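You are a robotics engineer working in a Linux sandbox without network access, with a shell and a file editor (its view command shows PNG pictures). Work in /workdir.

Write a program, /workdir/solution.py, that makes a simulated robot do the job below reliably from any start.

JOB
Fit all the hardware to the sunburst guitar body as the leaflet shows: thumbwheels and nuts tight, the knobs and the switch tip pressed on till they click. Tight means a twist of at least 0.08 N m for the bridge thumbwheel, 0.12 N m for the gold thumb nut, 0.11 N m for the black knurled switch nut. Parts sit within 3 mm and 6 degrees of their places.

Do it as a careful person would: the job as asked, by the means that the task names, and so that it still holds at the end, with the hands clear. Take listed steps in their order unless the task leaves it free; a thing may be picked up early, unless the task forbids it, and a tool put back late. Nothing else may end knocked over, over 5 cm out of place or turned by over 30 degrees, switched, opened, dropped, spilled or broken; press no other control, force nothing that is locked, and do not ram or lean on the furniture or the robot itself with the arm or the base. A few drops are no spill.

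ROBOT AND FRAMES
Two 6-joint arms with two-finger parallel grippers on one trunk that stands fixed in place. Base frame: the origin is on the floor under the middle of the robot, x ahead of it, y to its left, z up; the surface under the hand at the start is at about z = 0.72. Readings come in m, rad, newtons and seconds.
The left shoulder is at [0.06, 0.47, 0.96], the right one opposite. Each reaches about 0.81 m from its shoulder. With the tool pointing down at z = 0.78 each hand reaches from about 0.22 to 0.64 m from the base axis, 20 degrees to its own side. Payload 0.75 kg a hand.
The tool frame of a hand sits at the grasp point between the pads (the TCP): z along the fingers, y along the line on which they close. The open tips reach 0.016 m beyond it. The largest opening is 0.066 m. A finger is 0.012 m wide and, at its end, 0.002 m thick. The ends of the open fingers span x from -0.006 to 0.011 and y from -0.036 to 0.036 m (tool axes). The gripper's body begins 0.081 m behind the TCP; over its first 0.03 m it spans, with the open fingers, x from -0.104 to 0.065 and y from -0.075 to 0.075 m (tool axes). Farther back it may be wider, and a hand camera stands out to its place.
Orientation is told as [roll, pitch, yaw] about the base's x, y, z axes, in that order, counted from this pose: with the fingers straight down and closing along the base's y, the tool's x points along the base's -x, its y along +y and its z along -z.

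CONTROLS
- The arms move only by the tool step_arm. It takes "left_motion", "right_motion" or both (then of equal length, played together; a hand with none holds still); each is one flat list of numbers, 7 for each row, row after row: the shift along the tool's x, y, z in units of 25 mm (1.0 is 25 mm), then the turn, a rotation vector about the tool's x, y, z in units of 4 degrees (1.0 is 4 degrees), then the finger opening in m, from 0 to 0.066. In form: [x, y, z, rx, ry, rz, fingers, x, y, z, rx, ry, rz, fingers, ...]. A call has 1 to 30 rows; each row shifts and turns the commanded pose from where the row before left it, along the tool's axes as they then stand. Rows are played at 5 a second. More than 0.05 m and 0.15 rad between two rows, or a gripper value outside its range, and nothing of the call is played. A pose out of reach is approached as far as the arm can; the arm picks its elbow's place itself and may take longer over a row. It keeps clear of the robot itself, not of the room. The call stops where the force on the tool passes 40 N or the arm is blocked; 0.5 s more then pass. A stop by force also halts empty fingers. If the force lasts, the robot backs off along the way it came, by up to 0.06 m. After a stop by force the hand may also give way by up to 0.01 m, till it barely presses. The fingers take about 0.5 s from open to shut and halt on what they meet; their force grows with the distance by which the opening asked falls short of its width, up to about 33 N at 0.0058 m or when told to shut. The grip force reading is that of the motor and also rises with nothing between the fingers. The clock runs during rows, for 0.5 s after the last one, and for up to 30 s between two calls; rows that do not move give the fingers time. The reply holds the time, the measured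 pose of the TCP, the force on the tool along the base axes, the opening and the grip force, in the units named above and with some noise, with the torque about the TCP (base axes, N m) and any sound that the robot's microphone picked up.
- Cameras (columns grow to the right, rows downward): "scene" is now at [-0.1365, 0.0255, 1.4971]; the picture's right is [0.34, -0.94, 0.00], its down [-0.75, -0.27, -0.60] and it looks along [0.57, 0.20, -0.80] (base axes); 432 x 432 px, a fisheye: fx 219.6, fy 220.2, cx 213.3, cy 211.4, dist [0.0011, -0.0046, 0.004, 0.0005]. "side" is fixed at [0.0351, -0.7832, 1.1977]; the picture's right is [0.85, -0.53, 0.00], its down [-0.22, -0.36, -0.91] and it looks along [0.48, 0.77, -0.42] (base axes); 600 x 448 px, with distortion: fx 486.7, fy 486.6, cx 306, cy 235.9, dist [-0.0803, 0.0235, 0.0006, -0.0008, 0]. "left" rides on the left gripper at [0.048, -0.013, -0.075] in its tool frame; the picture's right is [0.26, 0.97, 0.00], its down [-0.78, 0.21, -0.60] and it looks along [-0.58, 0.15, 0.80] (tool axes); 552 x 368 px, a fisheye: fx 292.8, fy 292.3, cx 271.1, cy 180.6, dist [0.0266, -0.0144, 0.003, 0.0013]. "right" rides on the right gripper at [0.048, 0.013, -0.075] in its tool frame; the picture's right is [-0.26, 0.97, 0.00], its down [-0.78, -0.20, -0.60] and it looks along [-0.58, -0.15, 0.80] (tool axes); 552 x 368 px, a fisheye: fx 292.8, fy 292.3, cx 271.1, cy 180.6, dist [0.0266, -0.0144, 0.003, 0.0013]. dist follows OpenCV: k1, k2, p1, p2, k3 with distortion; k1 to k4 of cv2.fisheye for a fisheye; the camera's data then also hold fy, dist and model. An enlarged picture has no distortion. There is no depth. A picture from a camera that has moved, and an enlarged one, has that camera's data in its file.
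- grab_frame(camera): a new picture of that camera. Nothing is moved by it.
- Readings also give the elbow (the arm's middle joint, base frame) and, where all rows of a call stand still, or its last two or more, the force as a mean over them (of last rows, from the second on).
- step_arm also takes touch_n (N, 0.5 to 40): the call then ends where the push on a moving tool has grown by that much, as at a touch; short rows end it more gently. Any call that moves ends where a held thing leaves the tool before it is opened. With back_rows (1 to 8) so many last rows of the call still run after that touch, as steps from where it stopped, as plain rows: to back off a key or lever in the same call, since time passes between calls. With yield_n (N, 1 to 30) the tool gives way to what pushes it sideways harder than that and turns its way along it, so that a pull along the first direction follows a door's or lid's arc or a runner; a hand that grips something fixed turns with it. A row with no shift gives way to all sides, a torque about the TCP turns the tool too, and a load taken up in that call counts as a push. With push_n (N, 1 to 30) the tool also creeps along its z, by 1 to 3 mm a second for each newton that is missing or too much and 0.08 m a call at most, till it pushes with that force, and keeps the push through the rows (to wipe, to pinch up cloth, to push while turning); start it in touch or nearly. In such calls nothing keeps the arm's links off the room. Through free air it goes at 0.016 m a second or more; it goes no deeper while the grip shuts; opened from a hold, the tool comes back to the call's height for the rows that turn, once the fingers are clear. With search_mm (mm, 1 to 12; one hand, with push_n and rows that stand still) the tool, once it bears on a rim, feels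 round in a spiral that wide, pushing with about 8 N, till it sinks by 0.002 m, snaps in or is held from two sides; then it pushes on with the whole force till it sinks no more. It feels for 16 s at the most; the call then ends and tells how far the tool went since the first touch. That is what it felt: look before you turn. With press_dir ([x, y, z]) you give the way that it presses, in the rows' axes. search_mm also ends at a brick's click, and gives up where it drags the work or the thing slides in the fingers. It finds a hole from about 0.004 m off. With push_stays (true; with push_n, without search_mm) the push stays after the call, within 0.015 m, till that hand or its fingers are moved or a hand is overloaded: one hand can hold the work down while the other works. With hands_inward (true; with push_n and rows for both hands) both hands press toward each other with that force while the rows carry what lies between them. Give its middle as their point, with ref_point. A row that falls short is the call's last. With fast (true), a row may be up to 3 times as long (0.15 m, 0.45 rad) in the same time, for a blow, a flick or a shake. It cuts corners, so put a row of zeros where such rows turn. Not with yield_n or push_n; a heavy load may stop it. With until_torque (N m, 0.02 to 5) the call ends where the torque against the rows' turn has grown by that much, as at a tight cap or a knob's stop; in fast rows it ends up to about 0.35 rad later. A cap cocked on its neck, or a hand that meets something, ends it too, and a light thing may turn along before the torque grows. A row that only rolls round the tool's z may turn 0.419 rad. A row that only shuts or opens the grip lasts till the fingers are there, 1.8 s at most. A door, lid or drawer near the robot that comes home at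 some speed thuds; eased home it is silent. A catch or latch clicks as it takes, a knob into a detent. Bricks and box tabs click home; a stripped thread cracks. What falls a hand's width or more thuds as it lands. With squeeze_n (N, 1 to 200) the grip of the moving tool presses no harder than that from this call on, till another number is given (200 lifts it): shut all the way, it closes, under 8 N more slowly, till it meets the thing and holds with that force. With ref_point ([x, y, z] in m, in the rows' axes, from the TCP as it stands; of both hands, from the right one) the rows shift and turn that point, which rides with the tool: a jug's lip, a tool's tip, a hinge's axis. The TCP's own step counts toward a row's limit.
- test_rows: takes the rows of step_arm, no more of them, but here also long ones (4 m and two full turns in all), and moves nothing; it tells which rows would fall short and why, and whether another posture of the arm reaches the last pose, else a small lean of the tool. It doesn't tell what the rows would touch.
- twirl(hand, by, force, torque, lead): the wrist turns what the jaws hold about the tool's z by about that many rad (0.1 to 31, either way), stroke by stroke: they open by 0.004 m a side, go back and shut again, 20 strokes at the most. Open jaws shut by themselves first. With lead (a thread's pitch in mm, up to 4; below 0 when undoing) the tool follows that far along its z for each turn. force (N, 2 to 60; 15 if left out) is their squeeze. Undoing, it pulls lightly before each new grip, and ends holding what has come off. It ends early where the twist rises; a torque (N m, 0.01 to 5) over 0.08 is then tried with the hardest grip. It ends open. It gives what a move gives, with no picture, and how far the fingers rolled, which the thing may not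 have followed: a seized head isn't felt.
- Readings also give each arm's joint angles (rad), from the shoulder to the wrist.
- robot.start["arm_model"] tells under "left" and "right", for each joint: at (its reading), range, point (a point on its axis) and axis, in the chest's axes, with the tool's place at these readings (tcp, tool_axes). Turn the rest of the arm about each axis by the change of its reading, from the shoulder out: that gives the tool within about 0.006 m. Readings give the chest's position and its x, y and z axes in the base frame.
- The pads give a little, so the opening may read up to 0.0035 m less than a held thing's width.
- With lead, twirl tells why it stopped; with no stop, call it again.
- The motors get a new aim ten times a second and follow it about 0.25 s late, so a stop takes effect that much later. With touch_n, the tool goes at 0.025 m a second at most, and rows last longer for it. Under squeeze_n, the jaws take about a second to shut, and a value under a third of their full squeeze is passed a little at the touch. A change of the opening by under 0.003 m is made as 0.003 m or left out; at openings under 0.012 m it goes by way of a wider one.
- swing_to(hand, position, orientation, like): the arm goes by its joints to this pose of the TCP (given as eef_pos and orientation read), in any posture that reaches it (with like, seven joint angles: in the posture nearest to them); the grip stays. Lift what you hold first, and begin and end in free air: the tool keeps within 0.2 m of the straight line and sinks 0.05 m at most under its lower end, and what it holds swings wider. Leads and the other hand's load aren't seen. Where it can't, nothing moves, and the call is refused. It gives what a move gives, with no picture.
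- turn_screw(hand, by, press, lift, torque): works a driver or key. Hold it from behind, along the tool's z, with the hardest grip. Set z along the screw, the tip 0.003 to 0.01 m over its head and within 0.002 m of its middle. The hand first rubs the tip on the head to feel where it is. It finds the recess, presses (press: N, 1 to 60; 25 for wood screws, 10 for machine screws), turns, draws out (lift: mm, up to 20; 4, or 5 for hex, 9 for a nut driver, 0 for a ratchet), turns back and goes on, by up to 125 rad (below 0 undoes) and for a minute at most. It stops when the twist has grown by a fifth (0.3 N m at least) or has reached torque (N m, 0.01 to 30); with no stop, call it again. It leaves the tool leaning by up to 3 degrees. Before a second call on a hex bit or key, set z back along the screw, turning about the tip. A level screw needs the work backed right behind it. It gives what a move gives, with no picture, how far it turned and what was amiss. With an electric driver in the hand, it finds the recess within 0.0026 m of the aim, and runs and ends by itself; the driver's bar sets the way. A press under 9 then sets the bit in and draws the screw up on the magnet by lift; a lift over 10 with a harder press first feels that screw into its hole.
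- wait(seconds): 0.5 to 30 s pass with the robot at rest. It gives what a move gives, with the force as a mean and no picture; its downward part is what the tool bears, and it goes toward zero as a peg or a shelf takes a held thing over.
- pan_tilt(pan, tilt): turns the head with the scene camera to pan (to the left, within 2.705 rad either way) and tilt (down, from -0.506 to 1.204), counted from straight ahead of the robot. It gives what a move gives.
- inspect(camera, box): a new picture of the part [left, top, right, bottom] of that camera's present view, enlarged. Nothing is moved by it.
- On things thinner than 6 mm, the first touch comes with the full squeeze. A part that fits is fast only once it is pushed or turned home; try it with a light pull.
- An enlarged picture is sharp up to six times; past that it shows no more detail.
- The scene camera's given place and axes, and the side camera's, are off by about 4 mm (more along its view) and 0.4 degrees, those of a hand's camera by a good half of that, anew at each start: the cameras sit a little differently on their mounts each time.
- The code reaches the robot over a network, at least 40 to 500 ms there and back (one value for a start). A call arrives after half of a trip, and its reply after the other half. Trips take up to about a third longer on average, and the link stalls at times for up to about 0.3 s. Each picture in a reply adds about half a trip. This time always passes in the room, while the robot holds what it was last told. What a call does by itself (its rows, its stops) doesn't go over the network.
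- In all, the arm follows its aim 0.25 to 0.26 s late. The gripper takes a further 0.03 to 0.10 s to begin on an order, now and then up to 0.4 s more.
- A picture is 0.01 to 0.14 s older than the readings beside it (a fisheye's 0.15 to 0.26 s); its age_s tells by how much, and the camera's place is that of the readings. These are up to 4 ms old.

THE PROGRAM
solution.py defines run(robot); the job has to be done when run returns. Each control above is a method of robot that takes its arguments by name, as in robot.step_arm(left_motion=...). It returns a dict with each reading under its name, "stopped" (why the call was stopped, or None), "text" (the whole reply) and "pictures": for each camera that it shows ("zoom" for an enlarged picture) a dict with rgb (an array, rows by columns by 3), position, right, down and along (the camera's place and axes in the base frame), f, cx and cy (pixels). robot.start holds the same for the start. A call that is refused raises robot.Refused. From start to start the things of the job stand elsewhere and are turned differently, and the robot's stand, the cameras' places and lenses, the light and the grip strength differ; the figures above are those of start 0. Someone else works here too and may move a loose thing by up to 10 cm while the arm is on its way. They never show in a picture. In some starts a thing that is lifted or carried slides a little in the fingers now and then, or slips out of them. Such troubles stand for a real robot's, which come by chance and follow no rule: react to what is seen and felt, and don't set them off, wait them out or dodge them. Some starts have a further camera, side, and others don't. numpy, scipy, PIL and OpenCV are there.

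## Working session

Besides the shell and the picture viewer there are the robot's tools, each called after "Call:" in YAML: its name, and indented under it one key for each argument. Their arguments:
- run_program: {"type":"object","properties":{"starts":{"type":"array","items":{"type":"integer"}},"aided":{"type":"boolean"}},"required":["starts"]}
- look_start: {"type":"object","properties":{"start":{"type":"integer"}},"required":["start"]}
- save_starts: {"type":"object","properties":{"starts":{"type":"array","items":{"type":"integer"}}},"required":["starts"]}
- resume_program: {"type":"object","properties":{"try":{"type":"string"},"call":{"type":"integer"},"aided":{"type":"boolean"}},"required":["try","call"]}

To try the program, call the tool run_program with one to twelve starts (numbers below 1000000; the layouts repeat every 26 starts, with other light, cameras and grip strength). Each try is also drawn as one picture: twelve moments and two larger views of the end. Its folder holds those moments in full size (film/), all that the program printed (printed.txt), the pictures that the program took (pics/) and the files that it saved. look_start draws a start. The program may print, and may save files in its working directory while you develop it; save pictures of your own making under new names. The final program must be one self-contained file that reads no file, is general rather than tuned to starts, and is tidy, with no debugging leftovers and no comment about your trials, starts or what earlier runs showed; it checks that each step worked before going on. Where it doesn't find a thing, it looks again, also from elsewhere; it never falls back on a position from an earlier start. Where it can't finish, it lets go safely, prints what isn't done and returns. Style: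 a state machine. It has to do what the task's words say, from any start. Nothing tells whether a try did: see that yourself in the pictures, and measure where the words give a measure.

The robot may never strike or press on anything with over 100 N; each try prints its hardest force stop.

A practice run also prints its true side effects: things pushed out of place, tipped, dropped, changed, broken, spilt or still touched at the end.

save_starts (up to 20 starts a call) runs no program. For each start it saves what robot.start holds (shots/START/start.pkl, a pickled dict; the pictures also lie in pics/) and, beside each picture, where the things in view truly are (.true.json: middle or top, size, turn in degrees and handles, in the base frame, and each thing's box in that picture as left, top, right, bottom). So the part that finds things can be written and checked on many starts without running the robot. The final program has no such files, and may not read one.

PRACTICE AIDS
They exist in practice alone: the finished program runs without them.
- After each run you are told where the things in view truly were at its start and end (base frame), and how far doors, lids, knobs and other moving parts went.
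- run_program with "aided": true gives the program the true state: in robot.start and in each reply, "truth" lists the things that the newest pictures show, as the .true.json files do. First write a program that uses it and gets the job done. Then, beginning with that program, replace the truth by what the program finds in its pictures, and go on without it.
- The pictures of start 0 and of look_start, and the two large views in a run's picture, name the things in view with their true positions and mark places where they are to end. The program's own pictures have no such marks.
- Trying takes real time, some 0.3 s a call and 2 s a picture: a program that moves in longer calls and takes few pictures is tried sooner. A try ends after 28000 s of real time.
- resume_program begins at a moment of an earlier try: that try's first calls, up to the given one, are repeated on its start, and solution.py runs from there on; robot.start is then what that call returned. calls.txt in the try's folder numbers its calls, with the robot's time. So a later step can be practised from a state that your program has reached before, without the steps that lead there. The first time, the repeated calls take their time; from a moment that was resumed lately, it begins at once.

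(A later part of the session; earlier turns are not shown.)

```bash
cd /workdir && cat src/d_models.py src/e_vision.py
```

```text
# ---------------------------------------------------------------- models (mm)

WOOD, FELT, LACQUER, DARK, CREAM, GOLD, STEEL, AMBER, WHITE, COPPER = range(10)
COLOURS = {WOOD: ((0.33, 0.78, 0.05), (0.2, 0.3, 0.5)), FELT: ((0.05, 0.05, -0.2), (0.2, 0.3, 0.5)),
           LACQUER: ((1.25, 0.8, -0.1), (0.45, 0.7, 0.5)), DARK: ((0.1, 0.1, -0.35), (0.2, 0.35, 0.2)),
           CREAM: ((0.1, 0.4, 0.17), (0.12, 0.2, 0.12)), GOLD: ((0.5, 1.8, -0.1), (0.3, 0.5, 0.3)),
           STEEL: ((0.1, 0.15, -0.05), (0.15, 0.25, 0.3)), AMBER: ((0.8, 1.7, 0), (0.25, 0.4, 0.3)),
           WHITE: ((0.12, 0.22, 0.15), (0.12, 0.18, 0.15)), COPPER: ((1.1, 1.1, -0.2), (0.3, 0.4, 0.3))}
WOOD_RGB = np.array([198.0, 145.0, 87.0])


def colour_likeness(f, colour):
    mean, width = COLOURS[colour]
    off = (f - np.float32(mean)) / np.float32(width)
    return np.exp(-0.5 * dot(off, off)) - 0.3


BOARD_HALF, MAT_HALF, BOARD_THICK, MAT_THICK = (175, 450), (165, 235), 9, 2
BODY_TOP, BODY_OFFSET, PEG_HEIGHT = 44.7, (0, 6), 8
BODY_OUTLINE = np.array([
    (-59.7, 222.6), (-77.0, 218.1), (-94.1, 212.6), (-110.1, 204.3), (-125.2, 194.2), (-138.5, 181.7),
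    (-149.7, 167.3), (-157.8, 150.9), (-163.1, 133.5), (-165.0, 115.5), (-163.9, 97.1), (-160.3, 78.9),
    (-154.0, 61.4), (-146.8, 44.1), (-138.2, 27.6), (-129.6, 11.7), (-120.6, -4.6), (-110.0, -19.4),
    (-105.7, -37.5), (-111.1, -55.5), (-117.4, -72.9), (-120.2, -91.4), (-126.9, -108.5), (-135.3, -125.5),
    (-134.5, -144.5), (-130.6, -163.3), (-119.0, -178.4), (-103.1, -189.3), (-81.6, -186.4), (-69.4, -169.2),
    (-61.8, -151.3), (-55.2, -136.4), (-43.7, -128.7), (-28.5, -141.0), (-9.4, -146.0), (9.0, -145.3),
    (27.0, -145.8), (45.1, -143.0), (59.7, -150.3), (69.7, -166.8), (75.2, -184.5), (79.4, -201.9),
    (83.9, -219.5), (90.0, -235.3), (110.5, -245.8), (127.5, -230.2), (135.6, -211.6), (139.6, -192.9),
    (140.9, -174.1), (140.0, -155.3), (137.1, -136.9), (132.0, -119.1), (125.4, -101.8), (119.0, -84.7),
    (113.4, -67.1), (110.6, -49.2), (112.7, -32.0), (117.9, -15.5), (125.4, 0.5), (133.9, 16.6),
    (142.5, 33.0), (150.5, 50.0), (157.5, 67.6), (162.6, 86.0), (165.6, 104.9), (166.1, 124.1),
    (163.8, 143.0), (156.8, 161.9), (140.4, 170.0), (124.7, 165.6), (106.0, 161.7), (86.3, 164.8),
    (69.9, 174.6), (55.9, 186.8), (42.6, 199.2), (28.2, 211.1), (11.9, 219.9), (-5.7, 224.1),
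    (-23.8, 225.7), (-41.9, 224.7)])
CAVITIES = ((0, 46.1, 35.5, 19.45), (0, 0, 33.3, 8.1), (0, -46.1, 35.5, 19.45), (0, -106.4, 25, 30))
CAVITY_DEPTH = 14
JACK_HOLE = (-88.7, 186.3)
POSTS = ((-37.1, 102.0), (37.1, 102.0))
STUDS = ((-41.1, 149.2), (41.1, 149.2))
POTS = ((-88.1, 48.0), (-92.3, 118.8), (-133.5, 75.3), (-131.7, 145.9))
SWITCH = (86.2, -90.9)
ROUND = box_core(0, 0)


def hull_core(points):
    hull = cv2.approxPolyDP(cv2.convexHull(np.float32(points)), 3.0, True)[:, 0].astype(float)
    return hull if cv2.contourArea(np.float32(hull), True) > 0 else hull[::-1]


def depth_in_body(points):
    return np.array([cv2.pointPolygonTest(np.float32(BODY_OUTLINE), (float(x), float(y)), True) for x, y in points])


def board_shape():
    """The work board with its mat; the origin is the middle of the board's top."""
    shape = Shape(step=6.0)
    shape.mark(box_core(*BOARD_HALF), 0, 0, contrast=(0, 0.3, 1))
    shape.mark(box_core(*MAT_HALF), 0, MAT_THICK, contrast=(0, -0.3, -1))
    shape.edges[:, 14:] *= -1
    shape.solid(box_core(*BOARD_HALF), 0, -BOARD_THICK, 0)
    grid = np.mgrid[-160:161:32, -430:431:22].reshape(2, -1).T.astype(float)
    for colour, where in ((WOOD, abs(grid[:, 1]) > MAT_HALF[1] + 8), (FELT, abs(grid[:, 1]) < MAT_HALF[1] - 8)):
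        shape.paint(np.c_[grid[where], np.full(where.sum(), 2)], UP, 32 * 22, colour)
    return shape


def body_shape():
    """The bare guitar body; the origin is the middle of the narrow cavity, on the top."""
    shape = Shape(step=2.5)
    ring = BODY_OUTLINE
    for _ in range(2):
        middle = (9 * (ring + np.roll(ring, -1, 0)) - np.roll(ring, 1, 0) - np.roll(ring, -2, 0)) / 16
        ring = np.stack([ring, middle], 1).reshape(-1, 2)
    along = np.roll(ring, -1, 0) - np.roll(ring, 1, 0)
    shape.rim(np.c_[ring, unit(along)[:, ::-1] * (1, -1), np.linalg.norm(along, axis=1) / 2], 0, 1, 6.0,
              contrast=(-0.3, 0, 1))
    for x, y, half_x, half_y in CAVITIES:
        shape.mark(box_core(half_x, half_y, (x, y)), 0, 0, contrast=(1, 0.3, 0))
    shape.circle(7.25, 0, JACK_HOLE, contrast=(0.5, 0.3, 1))
    grid = np.mgrid[-160:161:20, -240:221:20].reshape(2, -1).T.astype(float)
    grid = grid[(depth_in_body(grid) > 22) & ((abs(grid[:, 0]) > 40) | (grid[:, 1] > 70))]
    shape.paint(np.c_[grid, np.zeros(len(grid))], UP, 400, LACQUER)
    return shape


def body_solids():
    shape = Shape()
    for spans in (((0, 17), (72, 80)), ((56, 73), (16, 17)), ((16, 38), (54, 57)), ((37, 55),)):
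        shape.solid(hull_core(np.vstack([BODY_OUTLINE[a:b] for a, b in spans])), 0, MAT_THICK - BODY_TOP, -0.5)
    return shape.solids


@functools.lru_cache(maxsize=None)
def body_relief(margin):
    """Heights of the body on a grid of 1 mm with the origin at (300, 300), grown sideways by a margin."""
    relief = np.full((600, 600), -2 * BODY_TOP, np.float32)
    cv2.fillPoly(relief, [np.int32(BODY_OUTLINE + 300.5)], 0)
    for x, y, half_x, half_y in CAVITIES:
        cv2.fillPoly(relief, [np.int32(box_core(half_x, half_y, (x, y)) + 300.5)], -CAVITY_DEPTH)
    return cv2.dilate(relief, np.ones((2 * margin + 1,) * 2, np.uint8)) * MM


def fittings_shape():
    """What stands on the bare body: posts, studs, pot shafts and the switch."""
    shape = Shape(step=1.0)
    for at in POSTS:
        shape.cylinder(4.5, 0, 1.8, at=at)
        shape.cylinder(2.5, 1.8, 8.1, at=at, foot=False)
        shape.cylinder(2.0, 8.1, 21.1, at=at, chamfer=0.8, foot=False)
    for at in STUDS:
        shape.cylinder(6.95, 0, 2.7, at=at)
        shape.cylinder(3.0, 2.7, 22.1, at=at, chamfer=1.0, foot=False)
    for at in POTS:
        shape.prism(polygon_core(6.6, 6, at), 0, 0, 1.4)
        shape.cylinder(3.0, 1.4, 13.2, at=at, chamfer=0.7, foot=False)
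    shape.cylinder(5.5, 0, 9.1, at=SWITCH, chamfer=1.0)
    shape.cylinder(2.0, 9.1, 23.1, at=SWITCH, chamfer=0.8, foot=False)
    return shape


def ring_nut_shape(radius, height, bore, side, top):
    shape = Shape(0.8)
    shape.cylinder(radius, 0, height, side, top, hole=(ROUND, bore))
    shape.circle(bore, height)
    return shape


def cap_nut_shape():
    shape = Shape(0.8)
    shape.cylinder(7.87, 0, 9, GOLD)
    shape.cylinder(7.4, 9, 10.2, GOLD, GOLD, foot=False)
    shape.circle(3.3, 0, facing=-1)
    return shape


def tip_shape():
    shape = Shape(0.7)
    shape.cylinder(5, 0, 17, CREAM, CREAM, rounding=4.7)
    return shape


def knob_shape(colour):
    shape = Shape(1.0)
    shape.cylinder(11.9, 0, 15.2, colour, colour, rounding=2.9, hole=(ROUND, 6))
    shape.circle(6, 15.3)
    shape.paint_level(ROUND, 6, 15.3, GOLD)
    shape.paint_level(ROUND, 11.9, 0, colour, facing=-1)
    return shape


def jack_shape():
    shape = Shape(1.0)
    shape.cylinder(7, 0, 18)
    shape.cylinder(11, 18, 20, None, STEEL)
    shape.cylinder(7.5, 20, 28, None, STEEL, foot=False)
    shape.circle(3.1, 28.2)
    return shape


def bridge_shape():
    shape = Shape(1.4)
    shape.block(45, 7, 5.2, 0.9, 10.2, None, STEEL, chamfer=0.8)
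    for end in (-1, 1):
        shape.circle(2.4, 10.2, (end * 37, 0))
    for i in range(6):
        shape.block(3.8, 2.35, 0.5, 10.2, 14, GOLD, GOLD, ((i - 2.5) * 10.4, 0), rounding=0.5, foot=False)
    return shape


def tailpiece_shape():
    shape = Shape(1.6)
    shape.block(52, 9.5, 7.2, 2, 12, GOLD, GOLD, chamfer=2)
    for end in (-1, 1):
        shape.circle(3.4, 12, (end * 41, 0))
    return shape


def ring_shape():
    shape = Shape(1.6)
    shape.block(44.3, 23.4, 0.6, 0, 8.3, CREAM, CREAM, rounding=0.5, hole=(box_core(35.9, 19.8), 0))
    shape.mark(box_core(34.4, 18.3), 1.5, 8.3)
    shape.solids = []
    for side in (-1, 1):
        shape.solid(box_core(44.3, 1.8, (0, side * 21.6)), 0, 0, 8.3)
        shape.solid(box_core(4.2, 23.4, (side * 40.1, 0)), 0, 0, 8.3)
        for end in (-1, 1):
            shape.circle(1.7, 8.6, (end * 40.1, side * 18))
    return shape


def twin_shape(colour):
    shape = Shape(1.8)
    shape.block(34.7, 18.3, 0.6, 0, 12.3, rounding=0.8)
    for side in (-1, 1):
        shape.block(35, 9.5, 9.2, 12.3, 26.7, colour, colour, (0, side * 9.5), chamfer=0.6)
        for i in range(6):
            shape.circle(2.3, 27, ((i - 2.5) * 10, side * 9.5))
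    return shape


def coil_shape():
    shape = Shape(1.5)
    shape.block(33, 7.8, 0.4, 0, 1.5, rounding=0.3)
    shape.block(32, 7.6, 7.3, 1.5, 24.2, COPPER)
    shape.block(33, 7.8, 0.4, 24.2, 26, None, DARK, rounding=0.3)
    for i in range(6):
        shape.circle(2.25, 26.4, ((i - 2.5) * 10, 0))
    return shape


def cover_shape():
    shape = Shape(1.5)
    shape.block(35.8, 10.65, 3.3, 0, 13.7, WHITE, WHITE, rounding=0.4)
    return shape


# Sections of a finger: z, then its extent in x, and in y from the tip's inner face.
FINGER = ((16.0, -1.8, 8.2, -0.07, 1.6), (-24.0, -16.0, 16.0, 3.9, 19.7), (-42.0, -23.0, 30.0, 5.7, 27.0))


@functools.lru_cache(maxsize=80)
def fingers_shape(gap):
    """Both fingers in the tool's axes, their tips a gap apart."""
    shape = Shape(step=1.0)
    for side in (1, -1):
        tip, root, base = ((np.array([(low, inner, z), (high, inner, z), (high, outer, z), (low, outer, z)])
                            + (0, gap / 2, 0)) * (1, side, 1) for z, low, high, inner, outer in FINGER)
        for near, far in ((tip, root), (root, base), (base, base - (0, 0, 39))):
            normals = unit(np.cross(np.roll(near, -1, 0) - near, near - far)) * side
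            shape.solids.append(np.vstack([np.c_[normals, dot(normals, near)], (0, 0, 1, near[0, 2]),
                                           (0, 0, -1, -far[0, 2])]) * (1, 1, 1, MM))
            for i in range(4 if near is tip else 0):
                shape.line(tip[i], root[i], normals[i - 1], normals[i], contrast=(0, 0, 1))
                shape.line(tip[i], tip[(i + 1) % 4], normals[i], UP, contrast=(0, 0, 1))
    return shape


class Kind:
    """A kind of part: its size, where the fingers take it, and the leans (degrees) in which it can lie."""

    def __init__(self, name, shape, half_x, half_y, height, grip_low, grip_width=None, leans=()):
        self.name, self.shape, self.leans = name, shape, np.array((0, *leans)) * DEG
        self.round = half_x == half_y
        self.half, self.height = np.array([half_x, half_y]) * MM, height * MM
        self.grip_low, self.grip_width = grip_low * MM, (grip_width or 2 * half_y) * MM
        self.middle = np.array([0, 0, self.height / 2])
        self.radius = math.hypot(half_x, height / 2) * MM
        bounds = Shape()
        bounds.solid(*((ROUND, half_x + 0.1) if self.round else (box_core(half_x, half_y), 0)), 0, height)
        self.hull = bounds.solids[0]
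        rim = polygon_core(half_x, 12) if self.round else box_core(half_x, half_y)
        self.corners = np.vstack([np.c_[rim, np.full(len(rim), z)] for z in (0, height)]) * MM
        self.skin = np.vstack([shape.edges[::3, (0, 1, 2, 12)], np.zeros(4)])


KINDS = {kind.name: kind for kind in (
    Kind("pickup ring", ring_shape(), 44.3, 23.4, 8.3, 1.8),
    Kind("cream pickup", twin_shape(CREAM), 35, 19, 26.7, 19.5),
    Kind("black pickup", twin_shape(DARK), 35, 19, 26.7, 19.5),
    Kind("tailpiece", tailpiece_shape(), 52, 9.5, 12, 2.5),
    Kind("coil cover", cover_shape(), 35.8, 10.65, 13.7, 4),
    Kind("copper coil", coil_shape(), 33, 7.8, 26, 18),
    Kind("bridge", bridge_shape(), 45, 7, 14, 2),
    Kind("washer", ring_nut_shape(17, 1.6, 5.9, CREAM, CREAM), 17, 17, 1.6, -1.8),
    Kind("black knob", knob_shape(DARK), 11.9, 11.9, 15.2, 3, leans=(90, 180)),
    Kind("amber knob", knob_shape(AMBER), 11.9, 11.9, 15.2, 3, leans=(90, 180)),
    Kind("jack", jack_shape(), 11, 11, 28, 21.2, 15, leans=(77.5, 180)),
    Kind("thumb nut", cap_nut_shape(), 7.9, 7.9, 12, 2, leans=(90, 180)),
    Kind("switch nut", ring_nut_shape(8.15, 6, 5.8, DARK, DARK), 8.15, 8.15, 6, 1.3, leans=(90,)),
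    Kind("thumbwheel", ring_nut_shape(9.05, 6.1, 2.8, None, STEEL), 9.05, 9.05, 6.1, 1.3, leans=(90,)),
    Kind("switch tip", tip_shape(), 5, 5, 17, 3, leans=(90,)))}


class Part:
    """A piece of hardware. Its pose is kept in the frame of what bears it: board, body or a hand."""

    def __init__(self, kind, parent, local):
        self.kind, self.parent, self.local = kind, parent, local
        self.known, self.fitted = True, False


# ---------------------------------------------------------------- vision

def features(rgb):
    """Redness, yellowness and brightness, scaled so that steps in each count about alike."""
    total = rgb.sum(-1) + 30
    return np.stack([3 * (rgb[..., 0] - rgb[..., 1]) / total, 6 * (rgb[..., 1] - rgb[..., 2]) / total,
                     0.35 * np.log(total / 400)], -1)


def sample(image, uv, border=cv2.BORDER_CONSTANT):
    grid = np.ascontiguousarray(uv.reshape(len(uv), -1, 2), np.float32)
    values = cv2.remap(image, grid, None, cv2.INTER_LINEAR, borderMode=border)
    return values.reshape(uv.shape[:-1] + image.shape[2:])


class View:
    """A picture with its lens, and the camera's pose as the robot reads it."""

    def __init__(self, picture, camera, balance=1.0):
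        self.camera = camera
        self.rgb = picture["rgb"]
        self.size = np.array(self.rgb.shape[1::-1])
        self.focus = np.array([picture["f"], picture.get("fy", picture["f"])], np.float32)
        self.centre = np.array([picture["cx"], picture["cy"]], np.float32)
        self.fisheye = [float(k) for k in picture["dist"]] if picture.get("model") == "fisheye" else None
        u, _, v = np.linalg.svd(np.array([picture["right"], picture["down"], picture["along"]]).T)
        self.read = pose(u @ v, picture["position"])
        self.joints, self.gap = None, 0.0
        self.tint(balance)

    def tint(self, balance):
        self.smooth = cv2.GaussianBlur(self.rgb.astype(np.float32) * np.float32(balance), (0, 0), 0.8)
        self.maps = {}

    def bend(self, angle):
        k, square = self.fisheye, angle * angle
        return 1 + square * (k[0] + square * (k[1] + square * (k[2] + square * k[3])))

    def project(self, points):
        if self.fisheye:
            off = np.hypot(points[..., 0], points[..., 1]) + 1e-9
            angle = np.arctan2(off, points[..., 2])
            scale = angle * self.bend(np.minimum(angle, 1.5)) / off
        else:
            scale = 1 / np.maximum(points[..., 2], 1e-4)
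        return points[..., :2] * scale[..., None] * self.focus + self.centre

    def rays(self, uv):
        xy = (uv - self.centre) / self.focus
        if not self.fisheye:
            return unit(np.concatenate([xy, np.ones(xy.shape[:-1] + (1,))], -1))
        angle = off = np.linalg.norm(xy, axis=-1, keepdims=True) + 1e-9
        for _ in range(5):
            angle = off / self.bend(angle)
        return np.concatenate([xy * np.sin(angle) / off, np.cos(angle)], -1)

    def inside(self, uv, margin=3):
        return ((uv > margin) & (uv < self.size - 1 - margin)).all(-1)

    def pixel_map(self, kind, level):
        """Halved level times: the direction of edges as a doubled angle, or the likeness to a colour."""
        if (kind, level) not in self.maps:
            if level and kind != "features":
                found = cv2.pyrDown(self.pixel_map(kind, level - 1))
            elif kind == "features":
                found = features(self.smooth)
            elif kind == "edges":
                f = cv2.GaussianBlur(self.pixel_map("features", 0), (0, 0), 1.0)
                gx, gy = cv2.Sobel(f, -1, 1, 0, scale=0.5), cv2.Sobel(f, -1, 0, 1, scale=0.5)
                xx, xy, yy = dot(gx, gx), dot(gx, gy), dot(gy, gy)
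                found = np.stack([xx - yy, 2 * xy], -1) / (xx + yy + 0.13 ** 2)[..., None]
            else:
                found = colour_likeness(self.pixel_map("features", 0), kind)
            self.maps[kind, level] = found.astype(np.float32)
        return self.maps[kind, level]

    def look_up(self, kind, level, uv):
        return sample(self.pixel_map(kind, level), uv / 2 ** level)


class Sight:
    """A shape in a view. place(x) is its pose in the camera's frame for the state x."""

    def __init__(self, view, shape, place, screens=None, slack=0.08 * MM):
        self.view, self.shape, self.place, self.slack = view, shape, place, slack
        self.screens = screens or Solids()
        self.match = self.length = 0.0

    def motion(self, x, active):
        """How the shape moves in the camera's frame with each entry of the state."""
        back, D = inv(self.place(x)), np.zeros((6, len(x)))
        for i in active:
            moved = self.place(x + 1e-6 * (np.arange(len(x)) == i)) @ back
            D[:, i] = np.r_[moved[:3, 3], rotvec(moved)] / 1e-6
        return D

    def shown(self, T, points, margin):
        keep = np.flatnonzero(self.view.inside(self.view.project(points), margin))
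        return keep[~Solids().add(self.shape.solids, T, -0.15 * MM).joined(self.screens).hide(points[keep])]

    def edges(self, T, margin=3):
        """Visible edge samples: points, pixels, normals and lengths in the picture, colour steps."""
        edges, R = self.shape.edges, T[:3, :3]
        points = carry(T, edges[:, :3])
        tangent, a, b = (edges[:, i:i + 3] @ R.T for i in (3, 6, 9))
        ray, radius = unit(points), edges[:, 12]
        face_a, face_b = dot(a, ray), dot(b, ray)
        across = np.cross(ray, tangent)
        length = edges[:, 13] * np.linalg.norm(across, axis=1)
        silhouette = face_a * face_b < 0
        across = unit(across) * np.where(silhouette & (dot(across, a + b) > 0), 1, -1)[:, None]
        crease = (np.maximum(face_a, face_b) < -0.1) & (radius < 0.7 * MM)
        crease &= ~edges[:, 14:].any(1) | (face_a == face_b)
        out = np.where(crease[:, None], unit(a + b), across)
        bulge = 1 + 0.5 * radius ** 2 / dot(points, points)
        points = points + out * (radius * bulge)[:, None]
        keep = np.flatnonzero(crease | silhouette)
        keep = keep[self.shown(T, points[keep], margin)]
        points, across = points[keep], across[keep]
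        self.kept = keep  #D
        uv = self.view.project(points)
        along = (self.view.project(points + 1e-5 * np.cross(ray[keep], across)) - uv) / 1e-5
        normal = unit(np.c_[along[:, 1], -along[:, 0]])
        return points, uv, normal, length[keep] * np.linalg.norm(along, axis=1), edges[keep, 14:]

    def patches(self, T, margin=3):
        """Visible patches: points, areas in square pixels, colours."""
        patches = self.shape.patches
        points = carry(T, patches[:, :3])
        facing = -dot(patches[:, 3:6] @ T[:3, :3].T, unit(points))
        keep = np.flatnonzero(facing > 0.05)
        keep = keep[self.shown(T, points[keep], margin)]
        area = patches[:, 6] * facing * self.view.focus[0] ** 2 / dot(points, points)
        return points[keep], area[keep], patches[keep, 7].astype(int)

    def colour_match(self, x):
        """How well the patches have their colours, from -0.3 to 0.7."""
        points, area, colours = self.patches(self.place(x))
        if not len(points):
            return 0.0
        f = features(sample(self.view.smooth, self.view.project(points)))
        return sum(colour_likeness(f[colours == c], c) @ area[colours == c] for c in set(colours)) / area.sum()

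    def measure(self, x, reach):
        """Finds the colour steps within reach of each edge sample, along its normal."""
        points, uv, normal, length, contrast = self.edges(self.place(x))
        self.length, self.match = length.sum(), 0.0
        if len(points) < 4:
            return False
        here = dot(uv, normal)
        slope = np.stack([dot(self.view.project(points + e), normal) - here for e in np.eye(3) * 1e-6], 1) / 1e-6
        self.rows, self.pivot = np.hstack([slope, np.cross(points, slope)]), points.mean(0)
        self.noise = np.hypot(0.5, self.slack * np.linalg.norm(slope, axis=1))
        self.share, self.lengths = np.minimum(length / 5, 1), length
        steps = np.arange(-reach - 3, reach + 3.1, 0.75)
        sideways = np.c_[-normal[:, 1], normal[:, 0]] * np.clip(length / 3, 0.7, 2.5)[:, None]
        line = uv[:, None] + steps[:, None] * normal[:, None]
        profile = sum(sample(self.view.smooth, line + k * sideways[:, None], cv2.BORDER_REPLICATE)
                      for k in (-1, 0, 1)) / 3
        f = features(profile)
        change = f[:, 4:] - f[:, :-4]
        strength = np.where(contrast.any(1)[:, None], dot(change, unit(contrast)[:, None]),
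                            np.linalg.norm(change, axis=-1))
        peak = np.zeros_like(strength)
        peak[:, 2:-2] = np.where((strength[:, 2:-2] >= strength[:, 1:-3]) & (strength[:, 2:-2] > strength[:, 3:-1]),
                                 strength[:, 2:-2], 0)
        best = np.argsort(-peak, axis=1)[:, :4]
        index = np.arange(len(points))[:, None]
        found = np.maximum(peak[index, best] - 0.03, 0)
        self.strength = found ** 2 / (found ** 2 + 0.08 ** 2)
        middle = np.clip(best, 2, peak.shape[1] - 3) + 2
        window = middle[..., None] + np.arange(-2, 3)
        jump = profile[index, middle + 2] - profile[index, middle - 2]
        rise = dot(profile[index[..., None], window + 1] - profile[index[..., None], window - 1], jump[:, :, None])
        rise = np.maximum(rise - 0.4 * rise.max(-1, keepdims=True), 0) + 1e-9
        self.offsets = dot(rise, steps[window]) / rise.sum(-1)
        self.drawn = uv, normal  #D
        return True

    def evidence(self, twist, width):
        """Information and pull on the shape's twist, from the steps near where the edges are expected."""
        miss = self.offsets - (self.rows @ twist)[:, None]
        sigma = np.hypot(width, self.noise)
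        weight = self.strength * np.exp(-0.5 * (miss / sigma[:, None]) ** 2)
        total = weight.sum(1)
        target = dot(weight, self.offsets) / (total + 1e-9)
        weighted = self.rows.T * (self.share * total / (total + 0.25) / (self.noise ** 2 + 0.25 * width ** 2))
        self.hits = (self.strength * np.exp(-0.5 * (miss / (1.3 * self.noise[:, None])) ** 2)).max(1)
        self.match = self.hits @ self.lengths / self.length
        about = np.eye(6)
        about[:3, 3:] = np.cross(np.eye(3), self.pivot)
        floor = about @ spread(0.5 * self.slack / MM, 0.02) @ about.T
        information = weighted @ self.rows
        damp = np.linalg.inv(np.eye(6) + information @ floor)
        return damp @ information, damp @ weighted @ target


def refine(sights, mean, cov, start=None, reaches=(7, 4)):
    """Updates a Gaussian state so that the sights' edges lie on the steps in their pictures."""
    x, identity = (mean if start is None else start).copy(), np.eye(len(mean))
    motions = [sight.motion(x, np.flatnonzero(np.diag(cov))) for sight in sights]
    gain = identity
    for reach in reaches:
        seen = [(sight, D) for sight, D in zip(sights, motions) if sight.measure(x, reach)]
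        step = np.zeros(len(x))
        for width in reach * np.array([0.5, 0.35, 0.22, 0.12, 0.06]):
            information, pull = 0 * identity, np.zeros(len(x))
            for sight, D in seen:
                H, g = sight.evidence(D @ step, width)
                information, pull = information + D.T @ H @ D, pull + D.T @ g
            gain = np.linalg.inv(identity + cov @ information)
            step = gain @ (cov @ pull + mean - x)
        x += step
    cov = gain @ cov
    return x, (cov + cov.T) / 2


def twisted(points, twists):
    """The points under each of many twists about the origin."""
    angle = np.linalg.norm(twists[:, 3:], axis=1)[:, None, None] + 1e-9
    K = np.cross(np.eye(3), twists[:, None, 3:]) / angle
    R = np.eye(3) + np.sin(angle) * K + (1 - np.cos(angle)) * K @ K
    return points.astype(np.float32) @ R.transpose(0, 2, 1).astype(np.float32) + twists[:, None, :3].astype(np.float32)


def search(sight, mean, cov, colour=1.0, tries=250):
    """Searches a Gaussian state, coarse to fine, for the place where a shape's edges and colours fit."""
    view, T = sight.view, sight.place(mean)
    points, uv, normal, length, _ = sight.edges(T, margin=-40)
    if len(points) < 4:
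        return mean
    thin = slice(None, None, 1 + len(points) // 220)
    points, normal, length = points[thin], normal[thin], length[thin]
    doubled = np.c_[normal[:, 0] ** 2 - normal[:, 1] ** 2, 2 * normal.prod(1)] * (length / length.sum())[:, None]
    spots, area, colours = sight.patches(T, margin=-40)
    thin = slice(None, None, 1 + len(spots) // 200)
    spots, area, colours = spots[thin], area[thin] / (area[thin].sum() + 1e-9), colours[thin]
    pivot, D = points.mean(0), sight.motion(mean, np.flatnonzero(np.diag(cov)))
    D[:3] += np.cross(D[3:].T, pivot).T
    values, vectors = np.linalg.eigh(D @ cov @ D.T)
    live = values > 1e-11
    basis, back = vectors[:, live] * np.sqrt(values[live]), vectors[:, live] / np.sqrt(values[live])
    cloud = np.vstack([points, spots]) - pivot
    random = np.random.default_rng(1)
    centre, root = np.zeros(live.sum()), np.eye(live.sum())
    for turn in range(9):
        draws = centre + random.standard_normal((tries * (3 if turn == 0 else 1), len(centre))) @ root.T
        draws[0] = centre
        moved = twisted(cloud, draws @ basis.T) + pivot.astype(np.float32)
        uv = view.project(moved)
        scatter = np.median(np.linalg.norm(uv[1:40, ::5] - uv[0, ::5], axis=-1))
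        level = int(np.clip(math.log2(max(scatter, 1e-3) / 4), 0, 3))
        score = dot(view.look_up("edges", level, uv[:, :len(points)]), doubled).sum(1) * 1.5 ** level
        for kind in np.unique(colours) if colour else ():
            these = np.flatnonzero(colours == kind)
            score += colour * view.look_up(kind, level, uv[:, len(points) + these]) @ area[these]
        score -= 0.004 * dot(draws, draws)
        elite = draws[np.argsort(-score)[:tries // 10]]
        centre = elite[:6].mean(0)
        root = np.linalg.cholesky(0.8 * (elite - centre).T @ (elite - centre) / len(elite) + 0.2 * root @ root.T)
        if scatter < 2.5:
            break
    return mean + cov @ D.T @ back @ centre
```

```bash
cd /workdir && cat src/f_world.py src/g_arm.py
```

```text
# ---------------------------------------------------------------- what is known of the world

class World:
    """One Gaussian estimate of the arms' and cameras' errors, the board, the body and the part in hand."""

    PLAY = 1.3e-3

    def __init__(self, start):
        chest = np.array(start["chest position"])
        self.chain = {side: Chain(start["arm_model"][side], chest) for side in SIDES}
        self.wide = {camera: View(start["pictures"][camera], camera) for camera in (*SIDES, "scene")}
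        self.mount = {side: inv(tool_reading(start, side)) @ self.wide[side].read for side in SIDES}
        mount = [2.5 * MM] * 3 + [0.3 * DEG] * 3
        blocks = {"head": [4 * MM] * 3 + [0.5 * DEG] * 3, "board": [0.08, 0.08, 3 * MM, 1.0 * DEG],
                  "body": [0.08, 0.08, 1.0 * DEG], "part": [0.0] * 6}
        for side in SIDES:
            blocks.update({(side, "offset"): np.array([1.5, 1.5, 1.5, 2.5, 2.5, 2.5]) * DEG,
                           (side, "play"): [self.PLAY] * 6, (side, "mount"): mount})
        ends = np.cumsum([len(b) for b in blocks.values()])
        self.at = {name: slice(end - len(b), end) for (name, b), end in zip(blocks.items(), ends)}
        self.x, self.cov = np.zeros(ends[-1]), np.diag(np.concatenate(list(blocks.values())) ** 2)
        self.x[self.at["board"]] = 0.5, 0.02, 0.729, 0
        self.x[self.at["body"]] = 0.5 + BODY_OFFSET[0] * MM, 0.02 + BODY_OFFSET[1] * MM, 0
        for i in (0, 1):
            a, b = self.at["board"].start + i, self.at["body"].start + i
            self.cov[a, b] = self.cov[b, a] = 0.08 ** 2 - 0.5 * (4 * MM) ** 2
        self.board_shape, self.body_shape, self.fittings = board_shape(), body_shape(), fittings_shape()
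        self.body_solids = body_solids()
        self.balance = {camera: np.ones(3) for camera in (*SIDES, "scene")}
        self.parts, self.tracked, self.joints = [], None, {}

    def board(self, x=None):
        *place, turn = (self.x if x is None else x)[self.at["board"]]
        return pose(rot_z(turn), place)

    def body(self, x=None):
        x = self.x if x is None else x
        *place, turn = x[self.at["body"]]
        return pose(rot_z(turn), (*place, x[self.at["board"]][2] + BODY_TOP * MM))

    def support(self, points, margin=0):
        """The height of table, board, mat or body under points, each grown sideways by a margin (mm)."""
        board, body = self.board(), self.body()
        flat = abs(carry(inv(board), points)[:, :2]) / MM - margin
        level = np.select([(flat < MAT_HALF).all(1), (flat < BOARD_HALF).all(1)], [MAT_THICK, 0], -BOARD_THICK)
        cell = np.clip(carry(inv(body), points)[:, :2] / MM + 300.5, 0, 599).astype(int)
        return np.maximum(board[2, 3] + level * MM, body[2, 3] + body_relief(margin)[cell[:, 1], cell[:, 0]])

    def settled(self, kind, T):
        """A part's pose, raised or lowered until it touches what lies under it."""
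        points = carry(T, kind.skin[:, :3])
        return shift(z=(self.support(points) - points[:, 2] + kind.skin[:, 3]).max()) @ T

    def offsets(self, side, x=None):
        x = self.x if x is None else x
        return x[self.at[side, "offset"]] + x[self.at[side, "play"]]

    def tool(self, side, joints, x=None):
        """The true pose of a hand for the joint angles that it reads."""
        return self.chain[side].forward(joints + self.offsets(side, x))

    def lens(self, side, x=None):
        """The true pose of a hand's camera in its tool frame."""
        return self.mount[side] @ nudge((self.x if x is None else x)[self.at[side, "mount"]])

    def eye(self, view, x=None):
        if view.camera == "scene":
            return view.read @ nudge((self.x if x is None else x)[self.at["head"]])
        return self.tool(view.camera, view.joints, x) @ self.lens(view.camera, x)

    def view(self, picture, camera, gap=0.0):
        view = View(picture, camera, self.balance[camera])
        if camera != "scene":
            view.joints, view.gap = self.chain[camera].inverse(view.read @ inv(self.mount[camera])), gap
        return view

    def loosen(self, name, deviations):
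        block = self.at[name]
        self.cov[block, block] += np.diag(np.square(deviations))

    def moved(self, side, change):
        """Joints that have moved have lost part of their former play."""
        keep = np.ones(len(self.x))
        block = self.at[side, "play"]
        keep[block] = np.exp(-np.abs(change).sum() / 0.6) * np.where(abs(change) > 1e-3, 0.92, 1)
        self.x *= keep
        self.cov *= np.outer(keep, keep)
        self.loosen((side, "play"), self.PLAY * np.sqrt(1 - keep[block] ** 2))

    def frame(self, name, x=None):
        if name in SIDES:
            return self.tool(name, self.joints[name], x)
        return self.board(x) if name == "board" else self.body(x)

    def pose_of(self, part):
        return self.frame(part.parent) @ part.local

    def track(self, part, cov, parent=None):
        """Makes a part the one that is estimated, with a covariance in its own axes."""
        if parent:
            part.parent, part.local = parent, inv(self.frame(parent)) @ self.pose_of(part)
        block, self.tracked = self.at["part"], part
        self.cov[block], self.cov[:, block] = 0, 0
        self.cov[block, block] = self.free_axes(cov)

    def free_axes(self, cov):
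        """A covariance of the tracked part, without the spin if that does not show."""
        keep = np.r_[np.ones(5), not self.tracked.kind.round]
        return cov * np.outer(keep, keep)

    def seen_from(self, view, name, x=None):
        """A frame's pose in the camera of a view."""
        if name == view.camera:
            return inv(self.lens(name, x))
        return inv(self.eye(view, x)) @ self.frame(name, x)

    def screens(self, view, but=None, margin=1.2 * MM):
        """What may hide things in a view: the fingers and the parts."""
        screens = Solids()
        if view.camera != "scene":
            screens.add(fingers_shape(round(view.gap / MM)).solids, inv(self.lens(view.camera)), margin)
        axis = view.rays(view.size / 2)
        field = math.acos((view.rays(np.array([(0, 0), (1, 0), (0, 1), (1, 1)]) * view.size) @ axis).min())
        frames = {name: self.seen_from(view, name) for name in {part.parent for part in self.parts}}
        for part in self.parts:
            T = frames[part.parent] @ part.local
            middle = carry(T, part.kind.middle)
            near = math.acos(unit(middle) @ axis) < field + 1.3 * part.kind.radius / np.linalg.norm(middle)
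            if part is not but and part.known and near:
                screens.add([part.kind.hull], T, margin if but is None else 0.3 * margin)
        return screens

    def fixed_sights(self, view):
        """The body, its fittings and the board as far as the view shows them, the longest first."""
        screens, body = self.screens(view), self.seen_from(view, "body")
        on_body = lambda x: self.seen_from(view, "body", x)
        standing = Solids().add(self.fittings.solids, body, 1 * MM)
        bulk = Solids().add(self.body_solids, body, 6 * MM)
        sights = [Sight(view, self.body_shape, on_body, screens.joined(standing), 0.3 * MM),
                  Sight(view, self.board_shape, lambda x: self.seen_from(view, "board", x),
                        screens.joined(bulk), 0.6 * MM)]
        if view.focus[0] > 3000 * np.linalg.norm(body[:3, 3]):
            sights.append(Sight(view, self.fittings, on_body, screens, 0.1 * MM))
        lengths = [sight.edges(sight.place(self.x))[3].sum() for sight in sights]
        return [sights[i] for i in np.argsort(lengths)[::-1] if lengths[i] > 60]

    def part_sight(self, view):
        part = self.tracked
        screens = self.screens(view, but=part)
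        if part.parent != "board":
            body = self.seen_from(view, "body")
            screens.add(self.fittings.solids + self.body_solids, body, 0.3 * MM)
        place = lambda x: self.seen_from(view, part.parent, x) @ part.local @ nudge(x[self.at["part"]])
        return Sight(view, part.kind.shape, place, screens)

    def doubt(self, sight, cov):
        """By how many pixels a sight's edges may lie off where they are expected."""
        points = sight.edges(sight.place(self.x))[0]
        if len(points) < 4:
            return 0.0
        D = sight.motion(self.x, np.flatnonzero(np.diag(cov)))
        cov, worst = D @ cov @ D.T, 0.0
        for point in points[::1 + len(points) // 5]:
            across = np.cross(np.eye(3), unit(point))
            rows = across @ np.hstack([np.eye(3), np.cross(np.eye(3), point).T])
            worst = max(worst, math.sqrt(np.trace(rows @ cov @ rows.T)) / np.linalg.norm(point))
        return worst * sight.view.focus[0]

    def fit(self, sights, cov):
        """The state that lays the sights' edges on their pictures; the first one leads the search."""
        doubt = self.doubt(sights[0], cov)
        start = search(sights[0], self.x, cov) if doubt > 5 else None
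        x, cov = refine(sights, self.x, cov, start, (12, 7, 4) if doubt > 5 else (8, 4))
        note_update(self, sights, doubt, x)  #D
        return x, cov

    def accept(self, x, cov):
        if self.tracked:
            self.tracked.local = self.tracked.local @ nudge(x[self.at["part"]])
        x[self.at["part"]] = 0
        self.x, self.cov = x, cov

    def update(self, sights):
        """Takes in those sights that are borne out; tells whether any is."""
        while sights:
            estimate = self.fit(sights, self.cov)
            good = [sight for sight in sights if sight.match >= 0.33]
            if len(good) == len(sights):
                self.accept(*estimate)
                return True
            sights = good or sights[1:]
        return False

    def follow(self, sight, jumps):
        """Takes in a sight of the tracked part, allowing for ever larger jumps until it fits well."""
        best, block = (0.0, None), self.at["part"]
        for rank, jump in enumerate(jumps):
            cov = self.cov.copy()
            cov[block, block] += self.free_axes(jump)
            estimate = self.fit([sight], cov)
            if sight.match - 0.05 * rank > best[0]:
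                best = sight.match - 0.05 * rank, estimate
            if best[0] > 0.6:
                break
        sight.match = best[0]  #D
        if best[0] > 0.36:
            self.accept(*best[1])
        return best[0] > 0.36

    def take_in(self, view, jumps=()):
        """Updates from what is fixed in a view, then, given jumps, from the tracked part; tells if that is seen."""
        sights = self.fixed_sights(view)
        seen = self.update(sights)
        if jumps:
            sights.append(self.part_sight(view))
            seen = self.follow(sights[-1], jumps)
        show(sights, self.x, self.tracked.kind.name if self.tracked else "")  #D
        return seen

    def balance_colours(self, view):
        """Sets a camera's white balance from the board's wood, if the view shows enough of that."""
        sight = Sight(view, self.board_shape, None, self.screens(view).add(self.body_solids, self.seen_from(view, "body")))
        points, _, colours = sight.patches(self.seen_from(view, "board"))
        if (colours == WOOD).sum() > 15:
            wood = np.median(sample(view.rgb, view.project(points[colours == WOOD])), 0)
            self.balance[view.camera] = WOOD_RGB / wood
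            view.tint(self.balance[view.camera])

    def finger_sight(self, view):
        return Sight(view, fingers_shape(view.gap / MM), lambda x: inv(self.lens(view.camera, x)), None, 0.15 * MM)


# ---------------------------------------------------------------- arms

SIDES = ("left", "right")
DOWN = np.diag([-1.0, 1.0, -1.0])
OPEN = 0.066


def tool_reading(reply, side):
    roll, pitch, yaw = reply[side + "_orientation"]
    return pose(rot_z(yaw) @ rot_y(pitch) @ rot((roll, 0, 0)) @ DOWN, reply[side + "_eef_pos"])


def hand_pose(point, bearing, tilt=0.0):
    """The tool at a point, its camera looking along a bearing, its fingers leaning that way by tilt."""
    return pose(rot_z(bearing) @ rot_y(-tilt) @ DOWN, point)


class Arm:
    """One arm. Its joints trail their command within a friction band, which the rows make up for.

    aim holds the joint angles that the present command gives in free air; lag is the command's lead on them.
    """

    def __init__(self, robot, world, side):
        self.robot, self.world, self.side, self.chain = robot, world, side, world.chain[side]
        self.joints = self.aim = self.chain.inverse(tool_reading(robot.start, side))
        self.lag, self.opening = np.zeros(6), OPEN
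        self.note(robot.start)

    def note(self, reply):
        joints = self.chain.inverse(tool_reading(reply, self.side))
        self.world.moved(self.side, joints - self.joints)
        self.joints = self.world.joints[self.side] = joints
        self.gap, self.text = reply[self.side + "_finger_gap"], reply["text"]
        self.force, self.moment = (np.array(reply[self.side + name]) for name in ("_contact_force", "_moment"))

    def tool(self):
        return self.world.tool(self.side, self.joints)

    def aimed(self):
        return self.world.tool(self.side, self.aim)

    def joints_for(self, T):
        return self.chain.inverse(T) - self.world.offsets(self.side)

    def bearing(self, point):
        return math.atan2(point[1] - self.chain.shoulder[1], point[0] - self.chain.shoulder[0])

    def rows(self, path):
        """Rows that lead the joints through a path, each joint pressed to the edge of its friction band."""
        rows, command = [], self.chain.forward(self.aim + self.lag)
        for goal in path:
            stretch, change = self.chain.stretch(command), goal - self.aim
            band = np.array([2.3, 2 + 21 * stretch, 10 - 11 * stretch, 2.2, 2.4, 2.2]) * 1e-3
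            if change.any():
                self.lag = np.clip(self.lag + band * change * abs(change) / 0.6e-3 ** 2, -band, band)
            self.aim, ahead = goal, self.chain.forward(goal + self.lag)
            step, command = inv(command) @ ahead, ahead
            rows += [*(step[:3, 3] / 0.025), *(rotvec(step) / (4 * DEG)), self.opening]
        return [round(float(value), 5) for value in rows]

    def play(self, path, opening=None, rest=0, touching=False, **options):
        """Runs a path of joint angles; returns why it was stopped, if it was.

        Unless the hand ends touching something, what it missed the path by is taken as the command's error.
        """
        self.opening = self.opening if opening is None else opening
        path, before = list(path) + [path[-1] if len(path) else self.aim] * rest, self.aim
        for first in range(0, len(path), 30):
            reply = self.robot.step_arm(**{self.side + "_motion": self.rows(path[first:first + 30])}, **options)
            self.note(reply)
            note_play(self, reply, len(path), touching, options)  #D
            if reply["stopped"]:
                self.aim, self.lag = self.joints, np.zeros(6)
                return reply["stopped"]
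        if not touching:
            miss = np.linalg.norm(self.tool()[:3, 3] - self.aimed()[:3, 3])
            short = abs(self.aim - before).max() < 0.08 and miss < 2 * MM
            self.aim = self.aim + (0.6 if short else 1.0) * (self.joints - self.aim)
        return None

    def grip(self, opening, **options):
        return self.play([], opening, rest=2, touching=True, **options)

    @staticmethod
    def shares(a, b, pace):
        """How far along a move each row gets; the last rows are shorter."""
        d = apart(a, b)
        count = max(np.linalg.norm(d[:3]) / pace, np.linalg.norm(d[3:]) / min(0.11, 4 * pace), 1)
        steps = np.ones(math.ceil(count))
        if count > 1.5:
            steps = np.r_[0.5, steps[1:], 0.5, 0.2]
        return np.cumsum(steps) / steps.sum()

    def line(self, goal, pace=0.03, start=None):
        """Joint angles along a straight move of the true tool."""
        start = self.aimed() if start is None else start
        return [self.joints_for(between(start, goal, share)) for share in self.shares(start, goal, pace)]

    def sweep(self, goal, start=None):
        """Joint angles along a move by the joints that does not sink below its straight line."""
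        start = self.aimed() if start is None else start
        a, b = self.chain.inverse(start), self.chain.inverse(goal)
        fine = [self.chain.forward(a + (b - a) * share) for share in np.linspace(0, 1, 9)]
        steps = np.array([apart(p, q) for p, q in zip(fine, fine[1:])])
        count = 8 * max(np.linalg.norm(steps[:, :3], axis=1).max() / 0.034, np.linalg.norm(steps[:, 3:], axis=1).max() / 0.115)
        path = []
        for share in self.shares(shift(), shift(count * 0.03), 0.03):
            T = self.chain.forward(a + (b - a) * share)
            T[2, 3] = max(T[2, 3], start[2, 3] + share * (goal[2, 3] - start[2, 3]))
            path.append(self.joints_for(T))
        return path

    def go(self, goal, pace=0.03, **options):
        return self.play(self.line(goal, pace), **options)

    def picture(self, box=None):
        reply = self.robot.grab_frame(camera=self.side) if box is None else self.robot.inspect(camera=self.side, box=box)
        view = self.world.view(next(iter(reply["pictures"].values())), self.side, self.gap)
        keep_picture(view, self.world)  #D
        return view
```

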